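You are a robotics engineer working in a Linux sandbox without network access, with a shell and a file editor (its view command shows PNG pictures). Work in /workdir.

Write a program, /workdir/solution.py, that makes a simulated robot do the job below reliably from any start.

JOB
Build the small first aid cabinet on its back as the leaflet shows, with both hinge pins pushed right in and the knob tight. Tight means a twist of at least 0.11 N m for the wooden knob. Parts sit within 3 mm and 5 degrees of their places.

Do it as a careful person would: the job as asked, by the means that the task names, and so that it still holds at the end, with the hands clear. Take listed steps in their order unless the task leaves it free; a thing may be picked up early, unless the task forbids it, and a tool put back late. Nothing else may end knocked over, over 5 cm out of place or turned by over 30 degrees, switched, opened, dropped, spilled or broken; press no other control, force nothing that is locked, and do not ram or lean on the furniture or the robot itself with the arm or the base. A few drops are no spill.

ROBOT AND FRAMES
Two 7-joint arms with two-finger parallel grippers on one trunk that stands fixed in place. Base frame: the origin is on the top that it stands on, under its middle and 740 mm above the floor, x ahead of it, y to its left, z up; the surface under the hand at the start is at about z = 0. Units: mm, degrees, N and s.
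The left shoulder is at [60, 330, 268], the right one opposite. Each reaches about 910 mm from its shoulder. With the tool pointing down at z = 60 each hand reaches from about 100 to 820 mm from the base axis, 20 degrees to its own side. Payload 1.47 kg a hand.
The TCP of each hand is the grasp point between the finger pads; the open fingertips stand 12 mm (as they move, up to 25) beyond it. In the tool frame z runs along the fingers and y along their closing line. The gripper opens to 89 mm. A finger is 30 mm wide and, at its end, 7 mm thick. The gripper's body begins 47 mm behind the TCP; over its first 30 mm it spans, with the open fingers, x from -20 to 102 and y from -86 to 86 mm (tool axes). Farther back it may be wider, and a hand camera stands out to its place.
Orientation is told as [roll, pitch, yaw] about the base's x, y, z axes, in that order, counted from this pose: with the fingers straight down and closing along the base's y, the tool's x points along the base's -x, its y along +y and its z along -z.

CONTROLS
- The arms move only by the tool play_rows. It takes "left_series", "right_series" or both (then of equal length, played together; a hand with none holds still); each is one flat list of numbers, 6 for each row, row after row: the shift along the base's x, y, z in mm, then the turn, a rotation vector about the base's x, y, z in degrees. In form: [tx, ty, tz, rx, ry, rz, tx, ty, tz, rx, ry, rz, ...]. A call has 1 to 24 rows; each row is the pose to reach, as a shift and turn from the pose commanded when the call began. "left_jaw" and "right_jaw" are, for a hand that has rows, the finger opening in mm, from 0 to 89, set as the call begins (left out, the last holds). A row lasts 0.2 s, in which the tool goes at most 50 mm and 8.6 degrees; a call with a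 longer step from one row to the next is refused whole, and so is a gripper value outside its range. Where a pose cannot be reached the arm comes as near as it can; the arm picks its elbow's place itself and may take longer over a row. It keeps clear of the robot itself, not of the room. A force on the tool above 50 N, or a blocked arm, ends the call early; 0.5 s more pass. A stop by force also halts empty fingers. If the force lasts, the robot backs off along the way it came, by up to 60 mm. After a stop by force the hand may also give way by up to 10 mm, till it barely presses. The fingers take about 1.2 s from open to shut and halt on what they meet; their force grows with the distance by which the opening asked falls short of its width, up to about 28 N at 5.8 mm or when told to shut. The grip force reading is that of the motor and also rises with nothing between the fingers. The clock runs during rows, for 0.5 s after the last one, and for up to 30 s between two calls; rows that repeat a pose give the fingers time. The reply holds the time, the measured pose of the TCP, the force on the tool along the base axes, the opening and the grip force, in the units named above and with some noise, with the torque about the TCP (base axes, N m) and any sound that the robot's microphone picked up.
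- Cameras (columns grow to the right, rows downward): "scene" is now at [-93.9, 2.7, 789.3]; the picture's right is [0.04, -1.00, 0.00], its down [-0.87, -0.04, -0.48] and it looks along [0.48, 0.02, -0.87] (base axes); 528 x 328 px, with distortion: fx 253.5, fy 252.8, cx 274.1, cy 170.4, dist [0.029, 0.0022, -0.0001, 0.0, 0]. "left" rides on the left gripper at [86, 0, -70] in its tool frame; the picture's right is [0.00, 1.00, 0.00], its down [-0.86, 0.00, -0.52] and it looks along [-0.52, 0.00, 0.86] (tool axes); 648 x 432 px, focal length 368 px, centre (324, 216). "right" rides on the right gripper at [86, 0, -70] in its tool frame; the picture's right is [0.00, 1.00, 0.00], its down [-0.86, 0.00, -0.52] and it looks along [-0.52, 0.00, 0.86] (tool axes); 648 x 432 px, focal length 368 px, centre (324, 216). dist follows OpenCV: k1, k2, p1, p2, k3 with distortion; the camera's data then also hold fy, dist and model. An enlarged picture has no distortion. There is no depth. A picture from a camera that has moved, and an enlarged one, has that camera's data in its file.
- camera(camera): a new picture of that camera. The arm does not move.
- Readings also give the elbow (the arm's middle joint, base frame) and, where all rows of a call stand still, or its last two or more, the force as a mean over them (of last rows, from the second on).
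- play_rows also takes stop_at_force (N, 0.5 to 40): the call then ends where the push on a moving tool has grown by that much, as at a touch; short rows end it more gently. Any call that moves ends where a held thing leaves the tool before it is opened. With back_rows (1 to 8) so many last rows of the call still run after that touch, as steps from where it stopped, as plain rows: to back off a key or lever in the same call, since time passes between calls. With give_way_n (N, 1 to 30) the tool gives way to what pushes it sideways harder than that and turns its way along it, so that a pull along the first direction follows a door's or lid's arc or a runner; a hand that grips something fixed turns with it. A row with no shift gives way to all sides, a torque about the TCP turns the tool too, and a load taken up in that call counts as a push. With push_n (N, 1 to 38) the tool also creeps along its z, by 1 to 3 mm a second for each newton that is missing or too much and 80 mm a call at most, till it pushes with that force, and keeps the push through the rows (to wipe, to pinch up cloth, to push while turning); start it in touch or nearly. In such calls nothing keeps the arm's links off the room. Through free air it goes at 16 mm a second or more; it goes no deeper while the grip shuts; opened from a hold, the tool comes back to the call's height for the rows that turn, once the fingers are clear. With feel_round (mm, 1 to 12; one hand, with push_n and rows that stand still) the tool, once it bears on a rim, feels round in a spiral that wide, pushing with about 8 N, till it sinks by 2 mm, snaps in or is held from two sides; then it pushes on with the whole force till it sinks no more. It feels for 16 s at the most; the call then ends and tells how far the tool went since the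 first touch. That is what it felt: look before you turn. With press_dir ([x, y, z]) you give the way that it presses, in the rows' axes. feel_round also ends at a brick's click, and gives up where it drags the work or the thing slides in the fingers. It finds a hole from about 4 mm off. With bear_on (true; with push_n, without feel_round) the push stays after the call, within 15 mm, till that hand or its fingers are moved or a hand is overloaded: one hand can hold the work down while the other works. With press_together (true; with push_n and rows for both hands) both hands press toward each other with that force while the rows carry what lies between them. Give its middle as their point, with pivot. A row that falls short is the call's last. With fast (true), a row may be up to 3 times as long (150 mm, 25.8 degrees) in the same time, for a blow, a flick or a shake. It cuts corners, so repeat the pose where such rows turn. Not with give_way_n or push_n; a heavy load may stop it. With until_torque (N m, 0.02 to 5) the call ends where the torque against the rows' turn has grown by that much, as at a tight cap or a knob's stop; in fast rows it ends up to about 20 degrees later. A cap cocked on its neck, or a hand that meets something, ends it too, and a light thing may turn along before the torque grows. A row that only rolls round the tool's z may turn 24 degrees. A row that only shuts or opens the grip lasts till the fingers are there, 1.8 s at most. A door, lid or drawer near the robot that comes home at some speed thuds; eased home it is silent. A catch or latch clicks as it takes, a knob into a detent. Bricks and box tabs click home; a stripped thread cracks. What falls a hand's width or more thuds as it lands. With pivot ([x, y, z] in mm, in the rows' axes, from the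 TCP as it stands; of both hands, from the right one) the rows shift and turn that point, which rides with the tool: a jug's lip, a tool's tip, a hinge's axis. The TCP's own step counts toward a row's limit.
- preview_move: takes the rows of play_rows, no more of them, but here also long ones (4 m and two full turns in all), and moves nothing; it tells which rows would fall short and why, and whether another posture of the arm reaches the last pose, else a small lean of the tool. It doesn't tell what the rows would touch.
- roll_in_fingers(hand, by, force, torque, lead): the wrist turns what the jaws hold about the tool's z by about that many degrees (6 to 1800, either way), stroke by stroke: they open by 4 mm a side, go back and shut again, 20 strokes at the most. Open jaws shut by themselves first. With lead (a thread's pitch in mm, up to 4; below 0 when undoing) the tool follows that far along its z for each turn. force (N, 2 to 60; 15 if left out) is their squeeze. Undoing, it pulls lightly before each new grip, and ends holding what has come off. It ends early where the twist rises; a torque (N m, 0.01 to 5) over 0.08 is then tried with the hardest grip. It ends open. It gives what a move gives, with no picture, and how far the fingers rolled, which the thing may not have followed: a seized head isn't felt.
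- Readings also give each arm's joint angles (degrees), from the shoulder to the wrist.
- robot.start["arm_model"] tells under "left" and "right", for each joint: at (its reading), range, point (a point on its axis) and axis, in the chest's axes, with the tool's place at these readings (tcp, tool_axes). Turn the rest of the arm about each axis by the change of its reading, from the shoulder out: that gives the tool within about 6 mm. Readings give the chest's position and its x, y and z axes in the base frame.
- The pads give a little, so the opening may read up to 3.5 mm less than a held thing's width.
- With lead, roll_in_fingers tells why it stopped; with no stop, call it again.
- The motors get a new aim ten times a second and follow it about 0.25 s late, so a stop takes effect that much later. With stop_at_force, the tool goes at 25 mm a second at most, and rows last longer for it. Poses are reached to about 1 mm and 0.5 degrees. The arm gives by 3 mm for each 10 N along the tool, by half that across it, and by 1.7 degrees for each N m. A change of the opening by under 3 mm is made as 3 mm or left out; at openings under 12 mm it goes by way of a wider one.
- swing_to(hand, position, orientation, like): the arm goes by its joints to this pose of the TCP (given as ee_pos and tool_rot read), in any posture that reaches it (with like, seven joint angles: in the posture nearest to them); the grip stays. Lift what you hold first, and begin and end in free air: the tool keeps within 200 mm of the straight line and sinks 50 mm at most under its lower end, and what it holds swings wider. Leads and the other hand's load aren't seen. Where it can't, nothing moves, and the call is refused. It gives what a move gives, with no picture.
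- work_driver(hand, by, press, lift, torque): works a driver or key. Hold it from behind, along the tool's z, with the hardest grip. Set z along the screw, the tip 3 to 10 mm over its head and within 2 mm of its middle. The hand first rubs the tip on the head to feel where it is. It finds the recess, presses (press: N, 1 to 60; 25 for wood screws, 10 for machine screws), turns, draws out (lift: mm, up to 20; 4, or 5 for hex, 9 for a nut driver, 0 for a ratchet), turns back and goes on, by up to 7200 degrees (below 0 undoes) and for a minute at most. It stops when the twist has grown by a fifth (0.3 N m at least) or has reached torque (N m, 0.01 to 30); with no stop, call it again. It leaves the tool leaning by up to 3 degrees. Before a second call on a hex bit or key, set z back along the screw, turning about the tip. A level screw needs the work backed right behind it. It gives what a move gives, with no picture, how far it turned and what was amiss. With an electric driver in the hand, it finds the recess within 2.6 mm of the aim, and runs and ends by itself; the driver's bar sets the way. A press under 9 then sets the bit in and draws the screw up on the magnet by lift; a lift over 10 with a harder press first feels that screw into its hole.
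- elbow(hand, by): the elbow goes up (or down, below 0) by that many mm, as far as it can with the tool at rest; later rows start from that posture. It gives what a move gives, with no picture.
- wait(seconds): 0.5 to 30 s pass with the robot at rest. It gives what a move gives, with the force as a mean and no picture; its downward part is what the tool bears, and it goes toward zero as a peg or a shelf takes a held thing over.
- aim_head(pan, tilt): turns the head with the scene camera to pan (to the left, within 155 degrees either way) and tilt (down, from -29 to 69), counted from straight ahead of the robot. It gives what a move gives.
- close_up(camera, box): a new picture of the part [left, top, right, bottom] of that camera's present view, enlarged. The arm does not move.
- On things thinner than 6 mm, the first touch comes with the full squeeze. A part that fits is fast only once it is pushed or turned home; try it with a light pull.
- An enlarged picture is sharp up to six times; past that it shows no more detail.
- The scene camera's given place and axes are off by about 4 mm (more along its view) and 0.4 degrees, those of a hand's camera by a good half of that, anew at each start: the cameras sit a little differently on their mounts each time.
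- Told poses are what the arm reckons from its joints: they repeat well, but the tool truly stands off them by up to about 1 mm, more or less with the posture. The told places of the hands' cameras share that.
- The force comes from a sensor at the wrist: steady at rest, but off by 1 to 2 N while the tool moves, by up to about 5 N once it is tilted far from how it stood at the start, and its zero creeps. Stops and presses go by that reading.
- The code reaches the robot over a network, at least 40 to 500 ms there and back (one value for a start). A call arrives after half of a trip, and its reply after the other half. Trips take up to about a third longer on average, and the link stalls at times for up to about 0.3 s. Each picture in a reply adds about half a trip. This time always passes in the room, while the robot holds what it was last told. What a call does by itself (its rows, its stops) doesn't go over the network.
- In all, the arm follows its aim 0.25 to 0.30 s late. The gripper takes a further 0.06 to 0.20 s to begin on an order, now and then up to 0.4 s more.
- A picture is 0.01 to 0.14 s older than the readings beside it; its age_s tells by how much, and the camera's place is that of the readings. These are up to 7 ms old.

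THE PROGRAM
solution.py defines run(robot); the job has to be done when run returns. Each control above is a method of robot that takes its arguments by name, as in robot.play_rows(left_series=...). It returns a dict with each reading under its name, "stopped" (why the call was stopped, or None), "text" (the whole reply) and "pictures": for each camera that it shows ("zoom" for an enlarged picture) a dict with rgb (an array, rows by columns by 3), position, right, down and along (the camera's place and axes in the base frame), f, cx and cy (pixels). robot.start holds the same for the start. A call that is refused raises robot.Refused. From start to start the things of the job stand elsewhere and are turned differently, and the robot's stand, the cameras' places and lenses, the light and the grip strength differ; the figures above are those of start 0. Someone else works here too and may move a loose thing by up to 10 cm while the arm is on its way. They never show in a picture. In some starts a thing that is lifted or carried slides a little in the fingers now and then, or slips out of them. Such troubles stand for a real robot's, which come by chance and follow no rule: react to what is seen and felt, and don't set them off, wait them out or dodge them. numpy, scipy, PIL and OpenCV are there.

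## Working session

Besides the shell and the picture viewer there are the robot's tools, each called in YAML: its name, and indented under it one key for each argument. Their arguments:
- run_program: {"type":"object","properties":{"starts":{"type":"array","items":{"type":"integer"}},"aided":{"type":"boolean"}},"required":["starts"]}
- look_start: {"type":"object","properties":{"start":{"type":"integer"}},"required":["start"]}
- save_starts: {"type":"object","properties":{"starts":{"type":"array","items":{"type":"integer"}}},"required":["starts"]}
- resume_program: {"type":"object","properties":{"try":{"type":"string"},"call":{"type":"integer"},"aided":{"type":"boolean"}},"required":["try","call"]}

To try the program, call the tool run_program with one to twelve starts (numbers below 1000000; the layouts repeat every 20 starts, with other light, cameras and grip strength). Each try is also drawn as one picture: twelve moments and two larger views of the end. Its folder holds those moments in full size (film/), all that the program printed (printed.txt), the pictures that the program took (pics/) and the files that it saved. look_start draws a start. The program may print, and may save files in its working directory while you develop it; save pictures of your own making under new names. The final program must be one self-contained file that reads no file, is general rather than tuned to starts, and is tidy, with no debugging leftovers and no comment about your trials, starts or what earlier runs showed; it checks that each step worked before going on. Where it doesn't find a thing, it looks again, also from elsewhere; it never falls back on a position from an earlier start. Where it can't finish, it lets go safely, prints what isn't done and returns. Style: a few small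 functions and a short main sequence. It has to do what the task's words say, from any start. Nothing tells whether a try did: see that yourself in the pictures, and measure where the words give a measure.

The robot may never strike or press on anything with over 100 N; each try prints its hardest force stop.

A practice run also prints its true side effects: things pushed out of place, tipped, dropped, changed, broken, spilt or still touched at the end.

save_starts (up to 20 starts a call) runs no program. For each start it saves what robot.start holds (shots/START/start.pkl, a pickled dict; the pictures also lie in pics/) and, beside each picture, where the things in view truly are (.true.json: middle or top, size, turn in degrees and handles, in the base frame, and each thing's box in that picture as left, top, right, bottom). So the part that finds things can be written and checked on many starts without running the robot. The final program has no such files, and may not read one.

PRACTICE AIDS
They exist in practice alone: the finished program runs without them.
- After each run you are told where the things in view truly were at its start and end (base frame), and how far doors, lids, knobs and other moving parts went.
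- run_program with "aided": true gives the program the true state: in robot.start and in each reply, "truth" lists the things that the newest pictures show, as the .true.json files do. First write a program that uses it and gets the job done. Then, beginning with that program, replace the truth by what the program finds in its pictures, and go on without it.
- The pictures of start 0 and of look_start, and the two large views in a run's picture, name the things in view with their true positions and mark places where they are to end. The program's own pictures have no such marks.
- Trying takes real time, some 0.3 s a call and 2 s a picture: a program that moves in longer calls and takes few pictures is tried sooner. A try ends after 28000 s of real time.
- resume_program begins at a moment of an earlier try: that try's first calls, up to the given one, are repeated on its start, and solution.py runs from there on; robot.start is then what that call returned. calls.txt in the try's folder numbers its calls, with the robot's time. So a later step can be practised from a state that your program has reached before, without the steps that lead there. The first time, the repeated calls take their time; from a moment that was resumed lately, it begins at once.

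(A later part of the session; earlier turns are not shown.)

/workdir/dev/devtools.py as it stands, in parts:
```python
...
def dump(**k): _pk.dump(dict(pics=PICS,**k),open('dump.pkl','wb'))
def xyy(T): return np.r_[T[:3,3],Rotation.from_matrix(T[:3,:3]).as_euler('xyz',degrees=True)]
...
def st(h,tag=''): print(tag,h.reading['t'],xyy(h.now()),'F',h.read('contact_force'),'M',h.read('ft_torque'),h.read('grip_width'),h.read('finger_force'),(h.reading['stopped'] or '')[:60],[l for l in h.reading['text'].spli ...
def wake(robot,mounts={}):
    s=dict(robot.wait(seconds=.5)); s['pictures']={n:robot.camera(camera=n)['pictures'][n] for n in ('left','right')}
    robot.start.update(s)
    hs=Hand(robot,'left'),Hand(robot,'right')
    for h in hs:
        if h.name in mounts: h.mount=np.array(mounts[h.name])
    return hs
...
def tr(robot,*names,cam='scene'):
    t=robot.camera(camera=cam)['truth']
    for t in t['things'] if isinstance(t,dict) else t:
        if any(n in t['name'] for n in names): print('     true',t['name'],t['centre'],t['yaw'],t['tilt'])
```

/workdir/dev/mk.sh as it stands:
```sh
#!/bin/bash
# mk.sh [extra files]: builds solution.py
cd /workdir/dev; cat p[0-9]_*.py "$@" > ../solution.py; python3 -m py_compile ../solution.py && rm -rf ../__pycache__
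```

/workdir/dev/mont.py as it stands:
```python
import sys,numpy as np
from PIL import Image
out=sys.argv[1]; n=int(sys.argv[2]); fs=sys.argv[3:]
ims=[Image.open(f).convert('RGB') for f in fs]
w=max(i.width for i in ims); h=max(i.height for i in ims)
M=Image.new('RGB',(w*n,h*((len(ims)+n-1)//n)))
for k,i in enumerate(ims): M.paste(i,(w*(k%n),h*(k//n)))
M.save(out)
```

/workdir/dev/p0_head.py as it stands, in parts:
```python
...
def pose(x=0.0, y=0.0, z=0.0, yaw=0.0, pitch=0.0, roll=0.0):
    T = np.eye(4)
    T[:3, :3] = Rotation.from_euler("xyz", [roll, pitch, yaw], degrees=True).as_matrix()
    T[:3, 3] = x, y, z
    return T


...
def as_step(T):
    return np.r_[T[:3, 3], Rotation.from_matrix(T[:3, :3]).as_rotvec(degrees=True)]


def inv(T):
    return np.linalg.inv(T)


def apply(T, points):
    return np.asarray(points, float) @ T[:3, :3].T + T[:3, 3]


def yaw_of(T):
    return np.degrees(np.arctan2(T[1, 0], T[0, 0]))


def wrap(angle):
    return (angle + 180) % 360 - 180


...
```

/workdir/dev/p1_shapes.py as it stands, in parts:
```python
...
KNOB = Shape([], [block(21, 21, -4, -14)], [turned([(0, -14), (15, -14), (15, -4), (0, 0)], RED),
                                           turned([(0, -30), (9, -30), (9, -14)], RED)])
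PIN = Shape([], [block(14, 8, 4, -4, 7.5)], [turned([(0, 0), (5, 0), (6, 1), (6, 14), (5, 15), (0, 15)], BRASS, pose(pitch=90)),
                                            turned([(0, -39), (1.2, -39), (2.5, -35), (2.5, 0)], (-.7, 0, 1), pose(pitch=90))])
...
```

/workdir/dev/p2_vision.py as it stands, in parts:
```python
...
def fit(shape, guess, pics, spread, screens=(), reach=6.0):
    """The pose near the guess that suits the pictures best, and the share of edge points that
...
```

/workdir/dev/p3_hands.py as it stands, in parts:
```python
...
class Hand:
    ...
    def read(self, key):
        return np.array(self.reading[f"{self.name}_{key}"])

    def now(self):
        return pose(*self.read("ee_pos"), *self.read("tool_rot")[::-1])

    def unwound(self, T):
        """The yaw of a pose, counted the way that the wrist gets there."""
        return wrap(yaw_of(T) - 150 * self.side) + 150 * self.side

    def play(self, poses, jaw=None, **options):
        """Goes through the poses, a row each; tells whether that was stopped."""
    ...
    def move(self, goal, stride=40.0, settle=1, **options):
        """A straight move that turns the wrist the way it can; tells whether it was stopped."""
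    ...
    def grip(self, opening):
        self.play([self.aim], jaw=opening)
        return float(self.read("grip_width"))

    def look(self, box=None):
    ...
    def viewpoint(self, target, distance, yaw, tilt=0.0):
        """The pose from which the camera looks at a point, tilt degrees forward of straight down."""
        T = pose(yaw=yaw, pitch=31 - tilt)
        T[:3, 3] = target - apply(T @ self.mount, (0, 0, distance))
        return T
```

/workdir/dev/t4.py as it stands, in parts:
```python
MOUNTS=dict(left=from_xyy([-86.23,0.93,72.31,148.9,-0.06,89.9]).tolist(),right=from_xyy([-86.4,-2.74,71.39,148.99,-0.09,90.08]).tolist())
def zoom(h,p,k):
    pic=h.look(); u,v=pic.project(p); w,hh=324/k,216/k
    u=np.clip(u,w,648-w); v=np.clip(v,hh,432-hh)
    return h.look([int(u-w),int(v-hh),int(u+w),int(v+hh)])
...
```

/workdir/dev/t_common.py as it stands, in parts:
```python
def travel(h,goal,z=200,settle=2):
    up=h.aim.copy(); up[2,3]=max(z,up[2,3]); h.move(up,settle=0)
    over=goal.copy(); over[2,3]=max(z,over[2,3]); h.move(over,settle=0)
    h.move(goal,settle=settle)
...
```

```bash
cd /workdir/runs/014_start0; head -24 printed.txt; tail -45 log.txt; cd pics; ls *.png | tr '\n' ' '; python3 /workdir/dev/mont.py /workdir/pics/a.png 3 $(ls *zoom.png) $(ls *right.png | tail -6 | sed -n '1p;3p')
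```

```text
peck 1.2 [ 1.05  0.03 14.98] [ 0.46 -0.38  8.8 ] [-0.2  -0.49 -0.32] False [-1.1  0.3 -1.7] [-0.21  0.16 -0.08]
peck -1.2 [-1.45 -0.02 14.59] [-1.63 -0.19  7.45] [ 0.1  -0.17 -0.3 ] False [-0.8 -0.4 -3.7] [-0.01 -0.03  0.01]
peck 0 [ 0.24  0.21 14.12] [-0.22 -0.11  7.23] [ 0.1  -0.08 -0.32] False [-0.9  0.  -3.6] [-0.01 -0.04 -0.03]
in 585.3 [378.7  40.1 132.4  14.1  -0.2 -91.7] F [-0.8 -0.3 -3.6] M [ 0.03 -0.13  0.02] 66.0 27.2  []
flat 587.5 [387.7  40.3 109.9   0.2   0.1 -91.4] F [-0.5  0.3 -2.7] M [ 0.09 -0.14  0.03] 66.0 27.6  []
down 589.1 [388.3  39.8 109.4   0.2   0.1 -91.4] F [-0.7  0.  -2.3] M [ 0.12 -0.17  0.02] 66.0 28.3 stopped in row 5 (right hand): the force on the tool changed []
DOOR [-0.35  0.3  78.24  0.08 -0.01  0.1 ] 0.9106280193236715
     true cabinet back panel [388.0, 40.0, 6.0] -91.0 0
     true hinge side [298.0, 43.0, 46.0] -91.0 0
     true plain side [471.0, 39.0, 40.0] 89.0 0
     true guard rail [390.0, 140.0, 72.0] -91.0 0
     true guard rail [84.0, -42.0, 6.0] -1.0 0
     true guard rail [265.0, 73.0, 6.0] -1.0 0
     true glazed cabinet door [381.0, 41.0, 90.0] -91.0 0
[array([[   0.1 ,    0.99,    0.  ,  202.  ],
       [  -0.99,    0.1 ,   -0.  , -409.  ],
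       [  -0.  ,    0.  ,    1.  ,   19.  ],
       [   0.  ,    0.  ,    0.  ,    1.  ]]), array([[   0.1 ,    0.99,    0.  ,  247.  ],
       [  -0.99,    0.1 ,   -0.  , -405.  ],
       [  -0.  ,    0.  ,    1.  ,   19.  ],
       [   0.  ,    0.  ,    0.  ,    1.  ]])]
PIN [ 247.22 -417.7    12.89   -0.      0.    -84.35] 0.6616541353383458
down 616.4 [ 248.5 -432.4   33.1    0.2    0.1  -84.5] F [-1.3 -0.2  1. ] M [-0.02 -0.1   0.01] 24.1 0.1  []
shut 617.9 [ 248.5 -432.4   33.     0.2    0.1  -84.5] F [-0.6  0.  -0.3] M [-0.02 -0.07  0.01] 11.9 27.6  []
right_joint angles: [42.6, -94.5, -51.1, 161.3, -53.8, 105.8, -68.0]
right joints allow a turn about the tool's z of: [330.0, -120.0]
--- right rows=7 jaw=None {} goal=[ 286.4  -160.27  170.      0.      0.1   -91.32] got=[ 286.4 -159.   169.9    0.2    0.   -91.5]
t: 621.6
right_contact_force: [-0.7, 0.1, -0.5]
right_ft_torque: [-0.01, -0.1, 0.01]
right_grip_width: 11.9
right_finger_force: 27.6
right_joint angles: [88.0, -49.6, -46.8, 155.2, -36.9, 68.3, -19.6]
right joints allow a turn about the tool's z of: [280.0, -180.0]
--- right rows=4 jaw=None {} goal=[ 286.4  -160.27  104.11   -0.      0.1   -91.32] got=[ 287.2 -159.4  103.9    0.1    0.2  -91.5]
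t: 623.9
right_contact_force: [-0.6, 0.1, -0.5]
right_mean force: [-0.51, 0.33, -0.81]
right_ft_torque: [-0.03, -0.08, 0.01]
right_grip_width: 11.9
right_finger_force: 28.1
right_joint angles: [89.4, -41.6, -56.9, 160.9, -43.5, 53.8, -18.9]
right joints allow a turn about the tool's z of: [270.0, -170.0]
--- right rows=22 jaw=None {'stop_at_force': 3} goal=[ 287.37 -117.98  104.11    0.      0.1   -91.33] got=[ 287.1 -146.6  103.5    0.1    0.2  -91.5]
t: 626.5
right_contact_force: [-0.6, 0.0, -0.5]
right_ft_torque: [-0.02, -0.09, 0.01]
right_grip_width: 11.9
right_finger_force: 27.5
right_joint angles: [92.1, -39.0, -57.3, 159.7, -41.9, 52.2, -18.1]
right joints allow a turn about the tool's z of: [270.0, -180.0]
stopped in row 9 (right hand): the force on the tool changed by as much as was asked; the commanded pose now lies on the row's line, as far along as the tool got
--- right rows=20 jaw=None {'stop_at_force': 5} goal=[ 287.56 -110.28  104.11   -0.      0.1   -91.32] got=[ 287.5 -111.8  103.9    0.1    0.2  -91.5]
t: 631.5
right_contact_force: [-0.5, 0.2, -0.4]
right_ft_torque: [-0.02, -0.08, 0.01]
right_grip_width: 11.9
right_finger_force: 27.9
right_joint angles: [99.6, -32.1, -58.9, 156.0, -37.4, 48.4, -16.6]
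right joints allow a turn about the tool's z of: [220.0, -180.0]
stopped in row 20 (right hand): the force on the tool changed by as much as was asked; the commanded pose now lies on the row's line, as far along as the tool got
--- right rows=2 jaw=None {'stop_at_force': 8} goal=[ 287.56 -110.28  104.11   -0.      0.1   -91.32] got=[ 287.5 -111.9  103.9    0.1    0.2  -91.5]
t: 632.8
right_contact_force: [-0.7, 0.1, -0.4]
right_ft_torque: [-0.04, -0.11, 0.01]
right_grip_width: 11.9
right_finger_force: 27.9
right_joint angles: [99.6, -32.2, -58.9, 156.0, -37.4, 48.4, -16.6]
right joints allow a turn about the tool's z of: [220.0, -180.0]
445_left.png 446_right.png 455_left.png 456_zoom.png 459_left.png 460_zoom.png 463_left.png 464_zoom.png 468_left.png 469_zoom.png 479_right.png 480_scene.png 482_right.png 487_right.png 488_zoom.png 491_right.png 492_zoom.png 496_right.png 497_zoom.png 499_right.png 500_right.png 502_right.png 503_right.png 505_right.png 506_right.png 
```

View /workdir/pics/a.png

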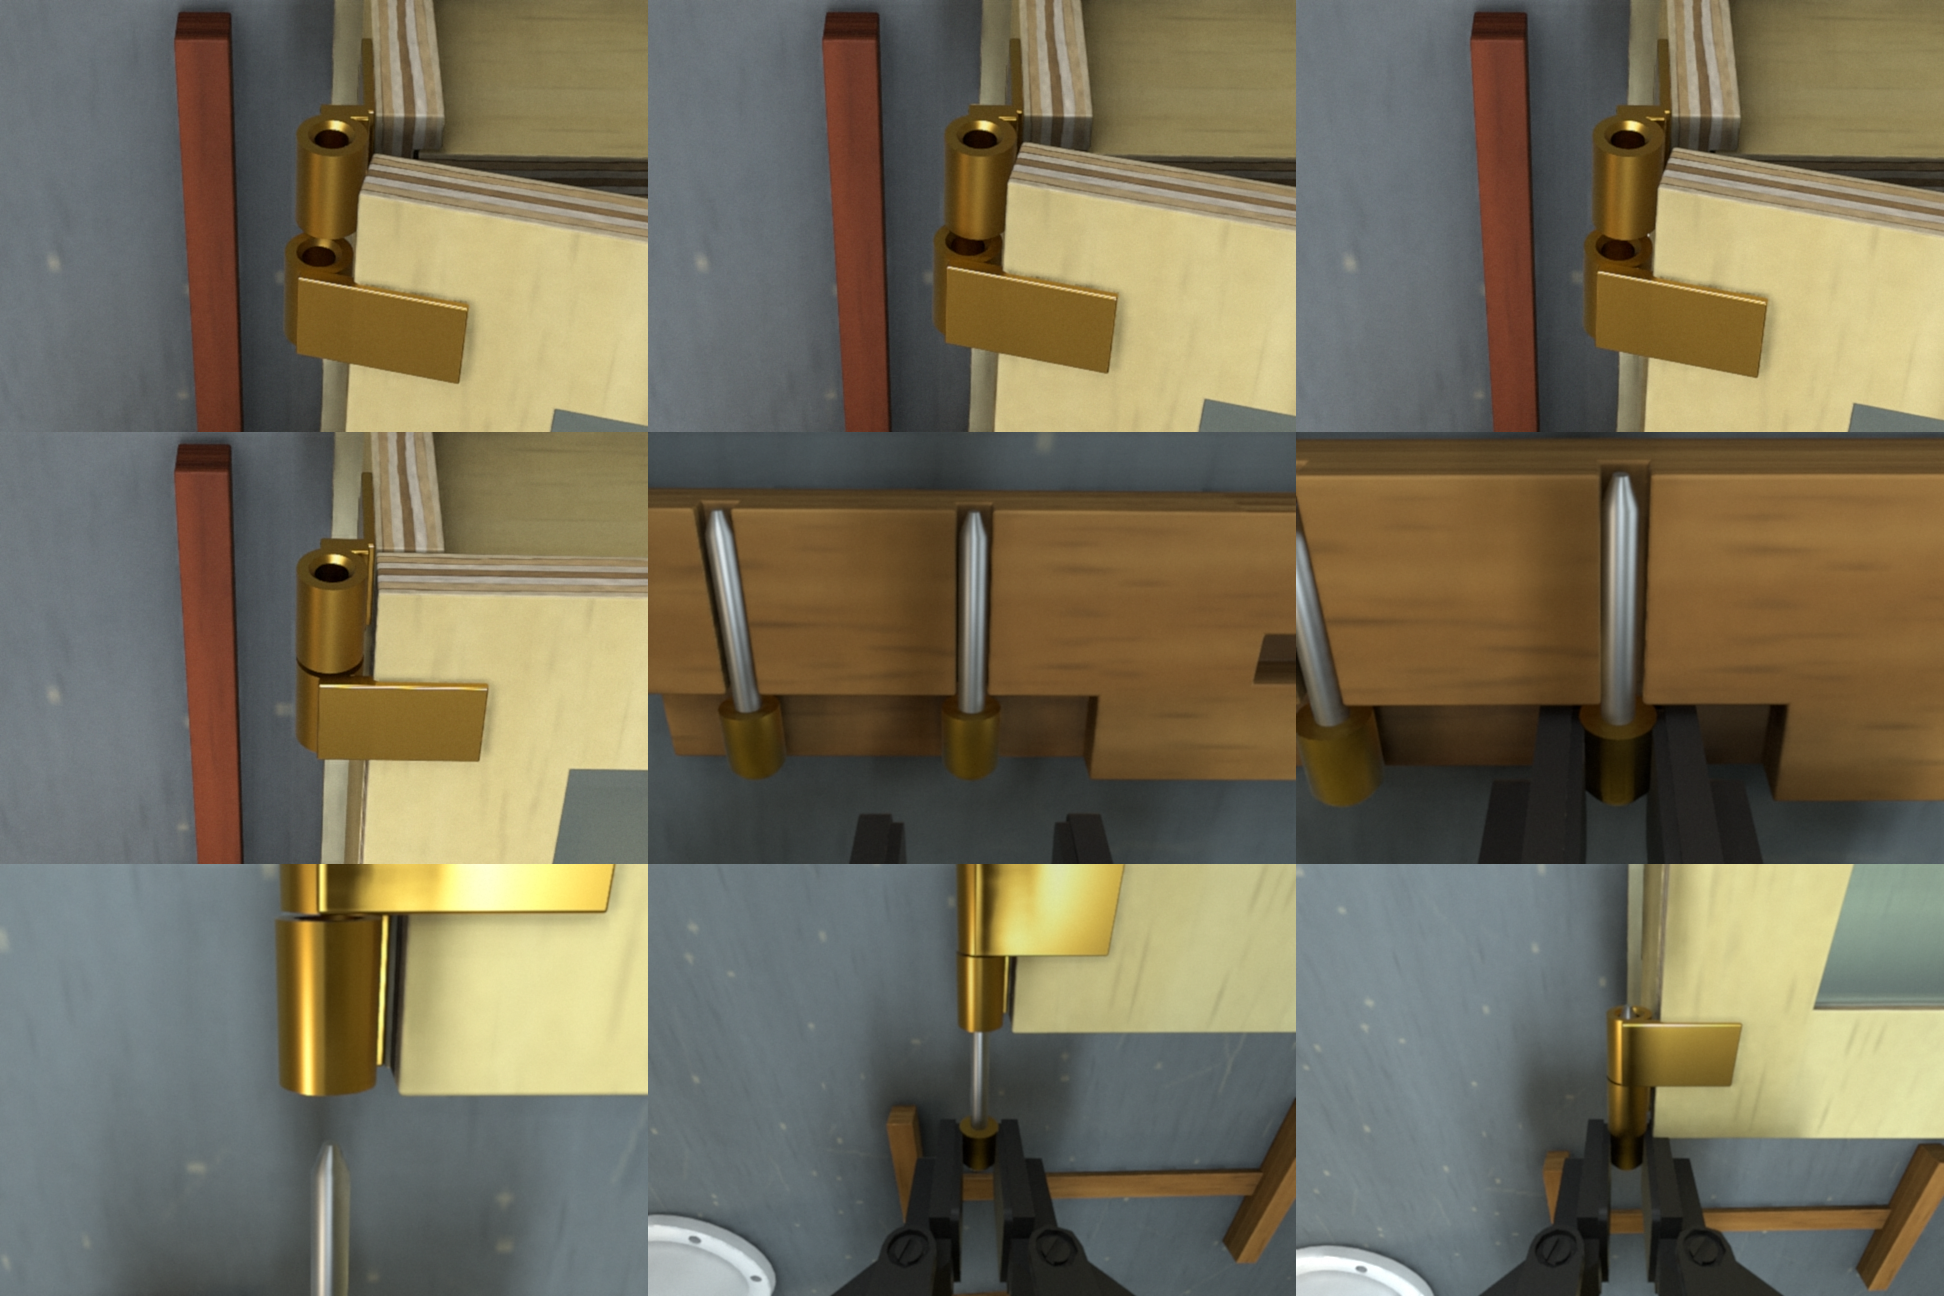

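```bash
cd /workdir/dev; python3 - <<'E'
s=open('p3_hands.py').read()
s=s.replace('''        return wrap(yaw_of(T) - 150 * self.side) + 150 * self.side
''','''        middle = np.degrees(np.arctan2(T[1, 3] - 330 * self.side, T[0, 3] - 60)) + 180 * self.side
        return middle + wrap(yaw_of(T) - middle)
''')
open('p3_hands.py','w').write(s)
s=open('t4.py').read()
head=s[:s.index('def run')]
open('t_common.py','a').write(head)
E
cat > t5.py <<'E'
def run(robot):
    L,R=wake(robot,MOUNTS)
    panel=pose(388.05,40.8,12,-91.4)
    R.grip(24); R.move(pose(z=60)@R.aim)
    T=pose(202,-409,13,-84)@pose(12)
    g=pose(18,0,20)
    travel(R,T@g@pose(0,0,40)); pic=zoom(R,apply(T,(-12,0,0)),2)
    T,s=fit(PIN,T,[pic],[2,2,.1,.01,.01,2],reach=2); print('PIN',xyy(T),s)
    R.move(T@g,stop_at_force=5); st(R,'down'); R.grip(0); st(R,'shut')
    r=xyy(inv(R.now())@T); print(r); rel=pose(r[0],0,r[2],0,r[4])
    target=panel@pose(-140.7,-97,72,180)
    travel(R,target@pose(48)@inv(rel),z=170); zoom(R,apply(target,(0,0,0)),2); print(R.read('joint angles'))
    for f in (4,5,):
        stop=R.move(target@pose(-2)@inv(rel),stride=2,stop_at_force=f); st(R,'push'); print(as_step(inv(target)@R.now()@rel))
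        tr(robot,'door','side','rail','panel','pin',cam='right')
    R.grip(24); R.move(pose(z=60)@R.aim); R.grip(50)
    T=pose(587,-291,30,-150); g=pose(z=9)
    travel(R,T@g@pose(z=50)); pic=zoom(R,T[:3,3],2)
    T,s=fit(KNOB,T,[pic],[3,3,.1,.01,.01,.01],reach=3); print('KNOB',xyy(T),s)
    R.move(T@g,stop_at_force=5); st(R,'down'); R.grip(0); st(R,'shut'); R.look()
    r=xyy(inv(R.now())@T); print(r); rel=pose(r[0],0,r[2])
    target=panel@pose(-.4,70.5,78+30,-60)
    travel(R,target@pose(z=25)@inv(rel),z=190); zoom(R,apply(target,(0,0,-10)),2)
    stop=R.move(target@inv(rel),stride=2,stop_at_force=3); st(R,'on'); print(as_step(inv(target)@R.now()@rel)); R.look()
    dump(panel=panel,rel=rel)
    tr(robot,'door','knob',cam='right')
    for k in range(4):
        R.reading=robot.roll_in_fingers(hand='right',by=1800,force=15,torque=0.18,lead=1.0); print(R.reading['text']); R.aim=R.now(); print(as_step(inv(target)@R.now()@rel))
        R.look(); tr(robot,'door','knob','panel',cam='right')
        if k>0: break
    dump(panel=panel,rel=rel)
E
./mk.sh devtools.py t_common.py t5.py; tail -3 ../runs/014_start0/calls.txt
```

```text
451 632.8 s play_rows
452 632.9 s camera
453 633.0 s camera
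```

resume_program:
  try: "014_start0"
  call: 451
  aided: true

```text
start 0: the program ran to its end; ended at 818 s after 48 calls; force stops 0; side effects: none; picture: runs/015_start0/film.png
truly, at the start (base frame, mm): cabinet back panel middle [387.0, 39.0, 6.0], turned -91.0 degrees; hinge side middle [363.0, 278.0, 47.0], turned -169.0 degrees; plain side middle [372.0, 228.0, 41.0], turned -169.0 degrees; end board middle [331.0, 444.0, 46.0], turned -79.0 degrees; grooved shelf middle [348.0, 358.0, 42.0], turned -79.0 degrees; end board middle [339.0, 401.0, 46.0], turned -79.0 degrees; grooved shelf middle [356.0, 314.0, 42.0], turned -79.0 degrees; divider middle [341.0, -396.0, 30.0], turned 6.0 degrees; guard rail middle [178.0, 117.0, 6.0], turned -2.0 degrees; guard rail middle [135.0, -24.0, 6.0], turned -3.0 degrees; guard rail middle [265.0, 73.0, 6.0], turned -1.0 degrees; glazed cabinet door middle [360.0, -238.0, 30.0], turned 180.0 degrees; hinge pin middle [202.0, -409.0, 13.0], turned -84.0 degrees; hinge pin middle [247.0, -405.0, 13.0], turned -84.0 degrees; wooden knob middle [587.0, -291.0, 15.0], turned -122.0 degrees; board stand middle [352.0, 336.0, 15.0], turned -79.0 degrees
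truly, at the end (base frame, mm): cabinet back panel middle [388.0, 40.0, 6.0], turned -91.0 degrees; hinge side middle [298.0, 42.0, 46.0], turned -91.0 degrees; plain side middle [471.0, 39.0, 40.0], turned 89.0 degrees; end board middle [391.0, 166.0, 45.0], turned -91.0 degrees; grooved shelf middle [387.0, -2.0, 41.0], turned 89.0 degrees; end board middle [385.0, -86.0, 45.0], turned -91.0 degrees; grooved shelf middle [389.0, 83.0, 41.0], turned -91.0 degrees; divider middle [388.0, 40.0, 37.0], turned 89.0 degrees; guard rail middle [390.0, 140.0, 72.0], turned -91.0 degrees; guard rail middle [84.0, -42.0, 6.0], turned -1.0 degrees; guard rail middle [265.0, 73.0, 6.0], turned -1.0 degrees; glazed cabinet door middle [381.0, 40.0, 90.0], turned -92.0 degrees; wooden knob middle [458.0, 37.0, 106.0], turned 93.0 degrees; leaflet middle [629.0, 20.0, 133.0], turned -90.0 degrees; board stand middle [352.0, 336.0, 15.0], turned -79.0 degrees; red knob middle [305.0, 565.0, 16.0], turned -90.0 degrees
.2    0.  -149.8] F [-0.5 -0.1 -0.5] M [-0.01 -0.07  0.01] 29.7 28.0  []
[-0.3  -0.04 -8.68  0.2   0.   -0.2 ]
on 689.4 [ 458.5   38.6  134.7    0.    -0.1 -151.5] F [-0.5  0.5 -0.2] M [-0.06 -0.11 -0.01] 29.7 28.2 stopped in row 12 (right hand): the force on the tool change []
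[ 0.17  0.75  6.02 -0.   -0.1  -0.1 ]
     true glazed cabinet door [381.0, 41.0, 90.0] -91.0 0
     true wooden knob [459.0, 39.0, 111.0] -123.0 0
t: 753.9
left_ee_pos: [329.9, 420.2, 300.0]
left_tool_rot: [0.0, 0.0, 180.0]
left_contact_force: [0.0, -0.6, -0.4]
left_mean force: [0.11, -0.52, -0.4]
left_ft_torque: [0.1, 0.0, 0.01]
left_grip_width: 88.8
left_finger_force: 0.0
left_joint angles: [44.7, -57.2, -39.5, 136.0, -32.4, 93.5, 18.4]
left_elbow: [-76.0, 512.0, 460.9]
right_ee_pos: [457.7, 38.0, 132.4]
right_tool_rot: [-0.3, -0.1, 58.7]
right_contact_force: [-0.3, 0.1, -0.4]
right_mean force: [-0.33, 0.04, -0.4]
right_ft_torque: [-0.03, -0.03, 0.0]
right_grip_width: 44.6
right_finger_force: 0.1
right_joint angles: [47.6, 19.4, -5.3, 108.4, 2.0, 52.1, 162.8]
right_elbow: [162.0, -225.1, 527.1]
chest position: [0.0, -0.0, 268.0]
chest axes: [[1.0, 0.0, 0.0], [0.0, 1.0, 0.0], [0.0, 0.0, 1.0]]
head pan, tilt: [2.3, 61.0]
fingers rolled: 1050.0
strokes: 7
[   1.67    1.08    3.72   -0.24    0.36 -149.9 ]
     true cabinet back panel [388.0, 40.0, 6.0] -91.0 0
     true glazed cabinet door [380.0, 40.0, 90.0] -92.0 0
     true wooden knob [458.0, 38.0, 108.0] -96.0 0
t: 817.5
left_ee_pos: [329.9, 420.2, 300.0]
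left_tool_rot: [0.0, 0.0, 180.0]
left_contact_force: [0.3, -1.0, -0.4]
left_mean force: [0.28, -0.71, -0.43]
left_ft_torque: [0.17, 0.05, 0.0]
left_grip_width: 88.8
left_finger_force: 0.0
left_joint angles: [44.7, -57.1, -39.5, 136.0, -32.4, 93.4, 18.4]
left_elbow: [-76.0, 510.9, 461.1]
right_ee_pos: [458.9, 37.7, 129.4]
right_tool_rot: [0.6, 0.7, 68.8]
right_contact_force: [-0.4, 0.0, -0.5]
right_mean force: [-0.36, 0.0, -0.39]
right_ft_torque: [-0.02, -0.04, 0.02]
right_grip_width: 44.6
right_finger_force: 0.0
right_joint angles: [45.9, 20.4, -3.7, 107.2, 1.8, 53.3, 152.6]
right_elbow: [167.9, -224.2, 523.9]
chest position: [0.0, -0.0, 268.0]
chest axes: [[1.0, 0.0, 0.0], [0.0, 1.0, 0.0], [0.0, 0.0, 1.0]]
head pan, tilt: [2.3, 61.0]
fingers rolled: 890.0
strokes: 6
[   0.9     1.93    0.73    1.12   -0.42 -139.8 ]
     true cabinet back panel [388.0, 40.0, 6.0] -91.0 0
     true glazed cabinet door [381.0, 40.0, 90.0] -92.0 0
     true wooden knob [458.0, 37.0, 106.0] 93.0 0
```

```bash
cd /workdir/runs/015_start0; head -34 printed.txt; tail -14 calls.txt; cd pics; python3 /workdir/dev/mont.py /workdir/pics/a.png 3 $(ls *zoom.png) $(ls *right.png | tail -8 | sed -n '1p;2p;4p;5p;7p')
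```

```text
PIN [ 201.82 -422.33   12.9    -0.      0.    -84.73] 0.6390977443609023
down 644.5 [ 203.5 -439.6   33.    -0.1    0.   -84.5] F [-0.7 -0.1 -0.3] M [-0.01 -0.09  0.01] 23.8 0.0  []
shut 645.9 [ 203.5 -439.5   32.8   -0.1    0.   -84.6] F [-0.6  0.2 -0.3] M [-0.03 -0.09  0.  ] 11.9 27.5  []
[-17.25  -0.02 -19.9    0.1    0.    -0.13]
[ 57.1  38.1  14.1  85.2 -10.3  58.  165.2]
push 662.6 [295.  200.8 104.   -0.1  -0.3  88.7] F [-0.4  3.6 -1.7] M [ 0.05 -0.05  0.  ] 11.6 27.6  []
[-0.16 -0.13  0.01 -0.1  -0.3   0.1 ]
     true cabinet back panel [388.0, 41.0, 6.0] -91.0 0
     true hinge side [298.0, 42.0, 46.0] -91.0 0
     true plain side [471.0, 39.0, 40.0] 89.0 0
     true guard rail [390.0, 140.0, 72.0] -91.0 0
     true guard rail [84.0, -42.0, 6.0] -1.0 0
     true guard rail [265.0, 73.0, 6.0] -1.0 0
     true glazed cabinet door [381.0, 40.0, 90.0] -91.0 0
     true hinge pin [294.0, 171.0, 84.0] 89.0 13
     true hinge pin [288.0, -86.0, 84.0] -91.0 5
push 663.8 [294.7 200.4 104.1  -0.1  -0.3  88.7] F [-0.6  3.7 -1.7] M [ 0.06 -0.07  0.  ] 11.6 28.0  []
[-0.57  0.16  0.11 -0.1  -0.3   0.1 ]
     true cabinet back panel [388.0, 40.0, 6.0] -91.0 0
     true hinge side [298.0, 42.0, 46.0] -91.0 0
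     true plain side [471.0, 39.0, 40.0] 89.0 0
     true guard rail [390.0, 140.0, 72.0] -91.0 0
     true guard rail [84.0, -42.0, 6.0] -1.0 0
     true guard rail [265.0, 73.0, 6.0] -1.0 0
     true glazed cabinet door [381.0, 40.0, 90.0] -91.0 0
     true hinge pin [294.0, 170.0, 84.0] 89.0 13
     true hinge pin [288.0, -86.0, 84.0] -91.0 5
KNOB [ 586.02 -291.49   30.02   -0.      0.   -150.  ] 0.7692307692307693
down 677.5 [ 585.7 -291.6   38.7   -0.2    0.  -149.8] F [-0.6  0.1 -0.4] M [-0.02 -0.07  0.01] 49.5 0.1  []
shut 679.0 [ 585.8 -291.7   38.7   -0.2    0.  -149.8] F [-0.5 -0.1 -0.5] M [-0.01 -0.07  0.01] 29.7 28.0  []
[-0.3  -0.04 -8.68  0.2   0.   -0.2 ]
on 689.4 [ 458.5   38.6  134.7    0.    -0.1 -151.5] F [-0.5  0.5 -0.2] M [-0.06 -0.11 -0.01] 29.7 28.2 stopped in row 12 (right hand): the force on the tool change []
[ 0.17  0.75  6.02 -0.   -0.1  -0.1 ]
     true glazed cabinet door [381.0, 41.0, 90.0] -91.0 0
486 680.7 s play_rows
487 683.9 s play_rows
488 686.0 s play_rows
489 686.1 s camera
490 686.2 s close_up
491 689.4 s play_rows
492 689.4 s camera
493 689.6 s camera
494 753.9 s roll_in_fingers
495 754.0 s camera
496 754.1 s camera
497 817.5 s roll_in_fingers
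498 817.6 s camera
499 817.7 s camera
```

View /workdir/pics/a.png

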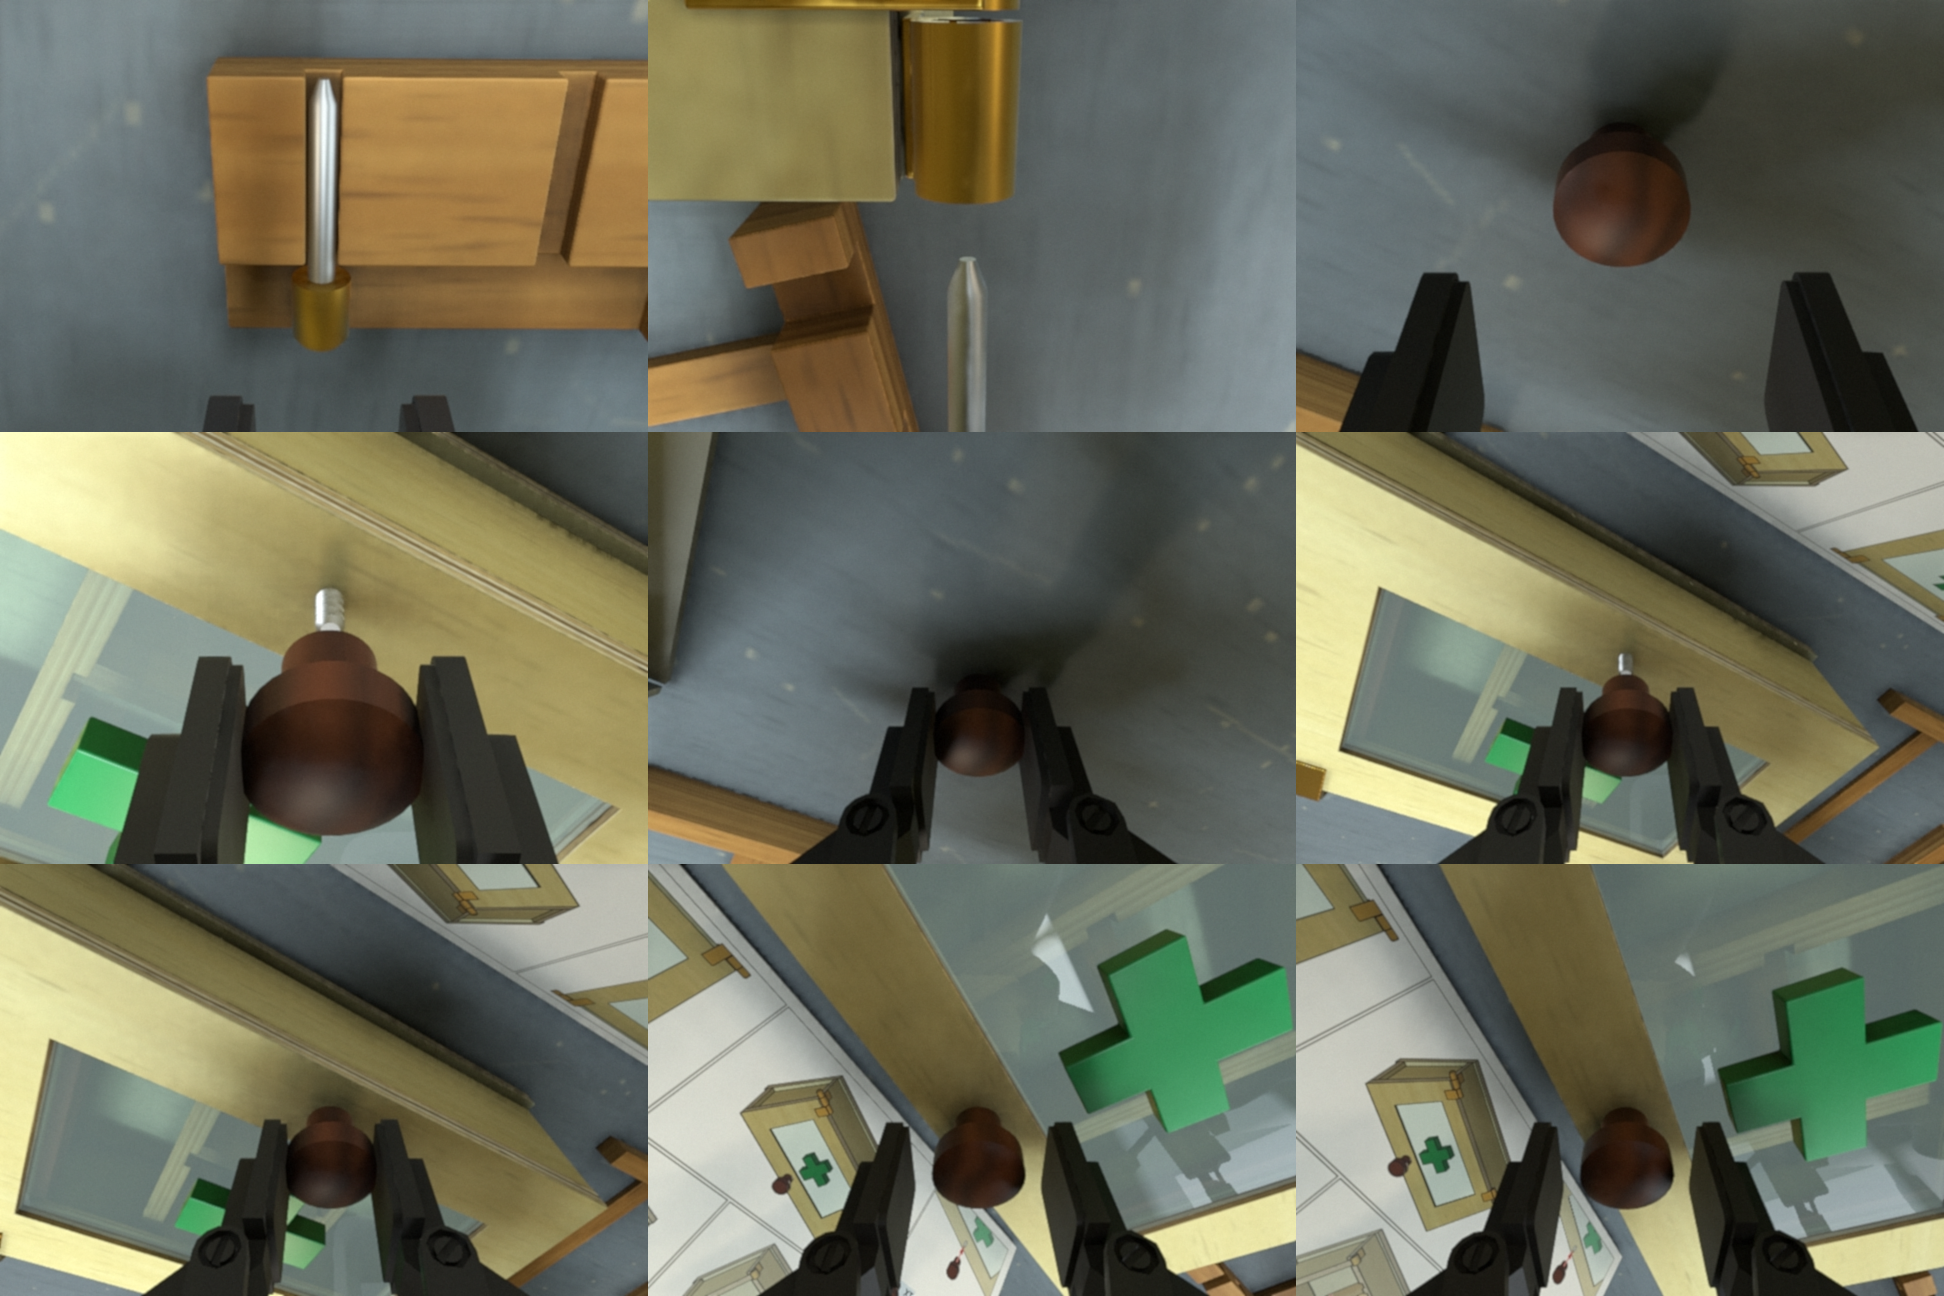

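```bash
cd /workdir/dev; cat > t6.py <<'E'
def run(robot):
    L,R=wake(robot,MOUNTS)
    for k in range(2):
        R.reading=robot.roll_in_fingers(hand='right',by=1800,force=15,torque=0.16,lead=1.0); print([l for l in R.reading['text'].split('\n') if not l.startswith('left')]); print({k:v for k,v in R.reading.items() if not k.startswith(('left','right','text','truth'))}); R.aim=R.now()
        tr(robot,'door','knob','panel','pin',cam='right')
        if k==0:
            R.grip(0); st(R,'grip')
            for a in range(2):
                stop=R.play([R.aim@pose(yaw=-k) for k in range(1,9)],until_torque=0.15); st(R,'twist'); print(R.reading['text'][-300:])
            R.grip(45)
    R.move(pose(z=100)@R.aim)
    travel(R,R.viewpoint(np.array([388,40,90.]),330,-180)); R.look(); tr(robot,'door','knob','panel','pin',cam='right')
E
./mk.sh devtools.py t_common.py t6.py
```

```text
(no output)
```

resume_program:
  try: "015_start0"
  call: 497
  aided: true

```text
start 0: the program ran to its end; ended at 712 s after 17 calls; force stops 0; side effects: none; picture: runs/016_start0/film.png
truly, at the start (base frame, mm): cabinet back panel middle [387.0, 39.0, 6.0], turned -91.0 degrees; hinge side middle [363.0, 278.0, 47.0], turned -169.0 degrees; plain side middle [372.0, 228.0, 41.0], turned -169.0 degrees; end board middle [331.0, 444.0, 46.0], turned -79.0 degrees; grooved shelf middle [348.0, 358.0, 42.0], turned -79.0 degrees; end board middle [339.0, 401.0, 46.0], turned -79.0 degrees; grooved shelf middle [356.0, 314.0, 42.0], turned -79.0 degrees; divider middle [341.0, -396.0, 30.0], turned 6.0 degrees; guard rail middle [178.0, 117.0, 6.0], turned -2.0 degrees; guard rail middle [135.0, -24.0, 6.0], turned -3.0 degrees; guard rail middle [265.0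, 73.0, 6.0], turned -1.0 degrees; glazed cabinet door middle [360.0, -238.0, 30.0], turned 180.0 degrees; hinge pin middle [202.0, -409.0, 13.0], turned -84.0 degrees; hinge pin middle [247.0, -405.0, 13.0], turned -84.0 degrees; wooden knob middle [587.0, -291.0, 15.0], turned -122.0 degrees; board stand middle [352.0, 336.0, 15.0], turned -79.0 degrees
truly, at the end (base frame, mm): cabinet back panel middle [387.0, 40.0, 6.0], turned -91.0 degrees; hinge side middle [298.0, 42.0, 46.0], turned -91.0 degrees; plain side middle [471.0, 39.0, 40.0], turned 89.0 degrees; end board middle [391.0, 166.0, 45.0], turned -91.0 degrees; grooved shelf middle [387.0, -2.0, 41.0], turned 89.0 degrees; grooved shelf middle [389.0, 82.0, 41.0], turned -91.0 degrees; divider middle [388.0, 40.0, 37.0], turned 89.0 degrees; guard rail middle [390.0, 140.0, 72.0], turned -91.0 degrees; guard rail middle [84.0, -42.0, 6.0], turned -1.0 degrees; guard rail middle [265.0, 73.0, 6.0], turned -1.0 degrees; glazed cabinet door middle [381.0, 40.0, 90.0], turned -91.0 degrees; hinge pin middle [294.0, 170.0, 84.0], turned 89.0 degrees; hinge pin middle [289.0, -86.0, 84.0], turned -91.0 degrees; wooden knob middle [567.0, -235.0, 15.0], turned -116.0 degrees; board stand middle [352.0, 336.0, 15.0], turned -79.0 degrees; red knob middle [305.0, 565.0, 16.0], turned -90.0 degrees
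  true hinge pin [294.0, 170.0, 84.0] 89.0 10
     true wooden knob [567.0, -235.0, 15.0] -116.0 0
     true door rest [360.0, -245.0, 9.0] 0.0 0
grip 696.4 [ 536.6 -163.6  128.4    0.     0.  -150.5] F [-0.4  0.  -0.4] M [-0.01 -0.04  0.01] 0.0 14.2  []
twist 698.7 [ 536.4 -163.   128.3   -0.1    0.  -158.4] F [-0.5 -0.1 -0.3] M [ 0.   -0.05  0.01] 0.0 14.2  []
rce: 14.2
right_joint angles: [16.2, 13.5, 3.3, 117.4, -0.9, 49.2, -1.7]
right_elbow: [174.2, -294.0, 540.9]
right joints allow a turn about the tool's z of: [180.0, -180.0]
chest position: [0.0, -0.0, 268.0]
chest axes: [[1.0, 0.0, 0.0], [0.0, 1.0, 0.0], [0.0, 0.0, 1.0]]
head pan, tilt: [2.3, 61.0]
twist 701.0 [ 536.5 -163.7  128.1   -0.1    0.  -166.5] F [-0.5  0.  -0.5] M [-0.02 -0.06  0.01] 0.0 13.9  []
orce: 13.9
right_joint angles: [16.9, 13.4, 2.4, 117.5, -0.6, 49.1, 6.2]
right_elbow: [172.9, -292.9, 540.9]
right joints allow a turn about the tool's z of: [170.0, -190.0]
chest position: [0.0, -0.0, 268.0]
chest axes: [[1.0, 0.0, 0.0], [0.0, 1.0, 0.0], [0.0, 0.0, 1.0]]
head pan, tilt: [2.3, 61.0]
['t: 705.4', 'right_ee_pos: [536.5, -163.6, 128.1]', 'right_tool_rot: [-0.1, 0.0, -166.5]', 'right_contact_force: [-0.4, -0.1, -0.6]', 'right_mean force: [-0.46, -0.03, -0.49]', 'right_ft_torque: [0.0, -0.05, 0.01]', 'right_grip_width: 0.0', 'right_finger_force: 19.4', 'right_joint angles: [16.9, 13.4, 2.4, 117.5, -0.6, 49.1, 6.2]', 'right_elbow: [172.9, -292.9, 540.9]', 'chest position: [0.0, -0.0, 268.0]', 'chest axes: [[1.0, 0.0, 0.0], [0.0, 1.0, 0.0], [0.0, 0.0, 1.0]]', 'head pan, tilt: [2.3, 61.0]', 'fingers rolled: 0.0', 'strokes: 0', 'stopped: the jaws are shut, and hold nothing']
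{'stopped': 'the jaws are shut, and hold nothing', 't': 705.4, 'chest position': [0.0, -0.0, 268.0], 'chest axes': [[1.0, 0.0, 0.0], [0.0, 1.0, 0.0], [0.0, 0.0, 1.0]], 'head pan, tilt': [2.3, 61.0], 'fingers rolled': 0.0, 'strokes': 0, 'pictures': {}}
     true cabinet back panel [387.0, 40.0, 6.0] -91.0 0
     true glazed cabinet door [381.0, 40.0, 90.0] -91.0 0
     true hinge pin [294.0, 170.0, 84.0] 89.0 10
     true wooden knob [567.0, -235.0, 15.0] -116.0 0
     true door rest [360.0, -245.0, 9.0] 0.0 0
     true cabinet back panel [387.0, 40.0, 6.0] -91.0 0
     true glazed cabinet door [381.0, 40.0, 90.0] -91.0 0
     true hinge pin [294.0, 170.0, 84.0] 89.0 10
     true hinge pin [289.0, -86.0, 84.0] -91.0 1
     true wooden knob [567.0, -235.0, 15.0] -116.0 0
     true red knob [305.0, 565.0, 16.0] -90.0 0
```

```bash
cat /workdir/runs/016_start0/printed.txt
```

```text
['t: 695.5', 'right_ee_pos: [536.6, -163.5, 128.4]', 'right_tool_rot: [0.0, 0.0, -150.5]', 'right_contact_force: [-0.4, 0.1, -0.4]', 'right_mean force: [-0.42, 0.02, -0.4]', 'right_ft_torque: [-0.03, -0.05, 0.01]', 'right_grip_width: 0.0', 'right_finger_force: 15.0', 'right_joint angles: [15.4, 13.5, 4.1, 117.4, -1.2, 49.2, -9.4]', 'right_elbow: [174.0, -295.0, 540.8]', 'chest position: [0.0, -0.0, 268.0]', 'chest axes: [[1.0, 0.0, 0.0], [0.0, 1.0, 0.0], [0.0, 0.0, 1.0]]', 'head pan, tilt: [2.3, 61.0]', 'fingers rolled: 0.0', 'strokes: 0', 'stopped: the jaws are shut, and hold nothing']
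{'stopped': 'the jaws are shut, and hold nothing', 't': 695.5, 'chest position': [0.0, -0.0, 268.0], 'chest axes': [[1.0, 0.0, 0.0], [0.0, 1.0, 0.0], [0.0, 0.0, 1.0]], 'head pan, tilt': [2.3, 61.0], 'fingers rolled': 0.0, 'strokes': 0, 'pictures': {}}
     true cabinet back panel [387.0, 40.0, 6.0] -91.0 0
     true glazed cabinet door [381.0, 40.0, 90.0] -91.0 0
     true hinge pin [294.0, 170.0, 84.0] 89.0 10
     true wooden knob [567.0, -235.0, 15.0] -116.0 0
     true door rest [360.0, -245.0, 9.0] 0.0 0
grip 696.4 [ 536.6 -163.6  128.4    0.     0.  -150.5] F [-0.4  0.  -0.4] M [-0.01 -0.04  0.01] 0.0 14.2  []
twist 698.7 [ 536.4 -163.   128.3   -0.1    0.  -158.4] F [-0.5 -0.1 -0.3] M [ 0.   -0.05  0.01] 0.0 14.2  []
rce: 14.2
right_joint angles: [16.2, 13.5, 3.3, 117.4, -0.9, 49.2, -1.7]
right_elbow: [174.2, -294.0, 540.9]
right joints allow a turn about the tool's z of: [180.0, -180.0]
chest position: [0.0, -0.0, 268.0]
chest axes: [[1.0, 0.0, 0.0], [0.0, 1.0, 0.0], [0.0, 0.0, 1.0]]
head pan, tilt: [2.3, 61.0]
twist 701.0 [ 536.5 -163.7  128.1   -0.1    0.  -166.5] F [-0.5  0.  -0.5] M [-0.02 -0.06  0.01] 0.0 13.9  []
orce: 13.9
right_joint angles: [16.9, 13.4, 2.4, 117.5, -0.6, 49.1, 6.2]
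right_elbow: [172.9, -292.9, 540.9]
right joints allow a turn about the tool's z of: [170.0, -190.0]
chest position: [0.0, -0.0, 268.0]
chest axes: [[1.0, 0.0, 0.0], [0.0, 1.0, 0.0], [0.0, 0.0, 1.0]]
head pan, tilt: [2.3, 61.0]
['t: 705.4', 'right_ee_pos: [536.5, -163.6, 128.1]', 'right_tool_rot: [-0.1, 0.0, -166.5]', 'right_contact_force: [-0.4, -0.1, -0.6]', 'right_mean force: [-0.46, -0.03, -0.49]', 'right_ft_torque: [0.0, -0.05, 0.01]', 'right_grip_width: 0.0', 'right_finger_force: 19.4', 'right_joint angles: [16.9, 13.4, 2.4, 117.5, -0.6, 49.1, 6.2]', 'right_elbow: [172.9, -292.9, 540.9]', 'chest position: [0.0, -0.0, 268.0]', 'chest axes: [[1.0, 0.0, 0.0], [0.0, 1.0, 0.0], [0.0, 0.0, 1.0]]', 'head pan, tilt: [2.3, 61.0]', 'fingers rolled: 0.0', 'strokes: 0', 'stopped: the jaws are shut, and hold nothing']
{'stopped': 'the jaws are shut, and hold nothing', 't': 705.4, 'chest position': [0.0, -0.0, 268.0], 'chest axes': [[1.0, 0.0, 0.0], [0.0, 1.0, 0.0], [0.0, 0.0, 1.0]], 'head pan, tilt': [2.3, 61.0], 'fingers rolled': 0.0, 'strokes': 0, 'pictures': {}}
     true cabinet back panel [387.0, 40.0, 6.0] -91.0 0
     true glazed cabinet door [381.0, 40.0, 90.0] -91.0 0
     true hinge pin [294.0, 170.0, 84.0] 89.0 10
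     true wooden knob [567.0, -235.0, 15.0] -116.0 0
     true door rest [360.0, -245.0, 9.0] 0.0 0
     true cabinet back panel [387.0, 40.0, 6.0] -91.0 0
     true glazed cabinet door [381.0, 40.0, 90.0] -91.0 0
     true hinge pin [294.0, 170.0, 84.0] 89.0 10
     true hinge pin [289.0, -86.0, 84.0] -91.0 1
     true wooden knob [567.0, -235.0, 15.0] -116.0 0
     true red knob [305.0, 565.0, 16.0] -90.0 0
```

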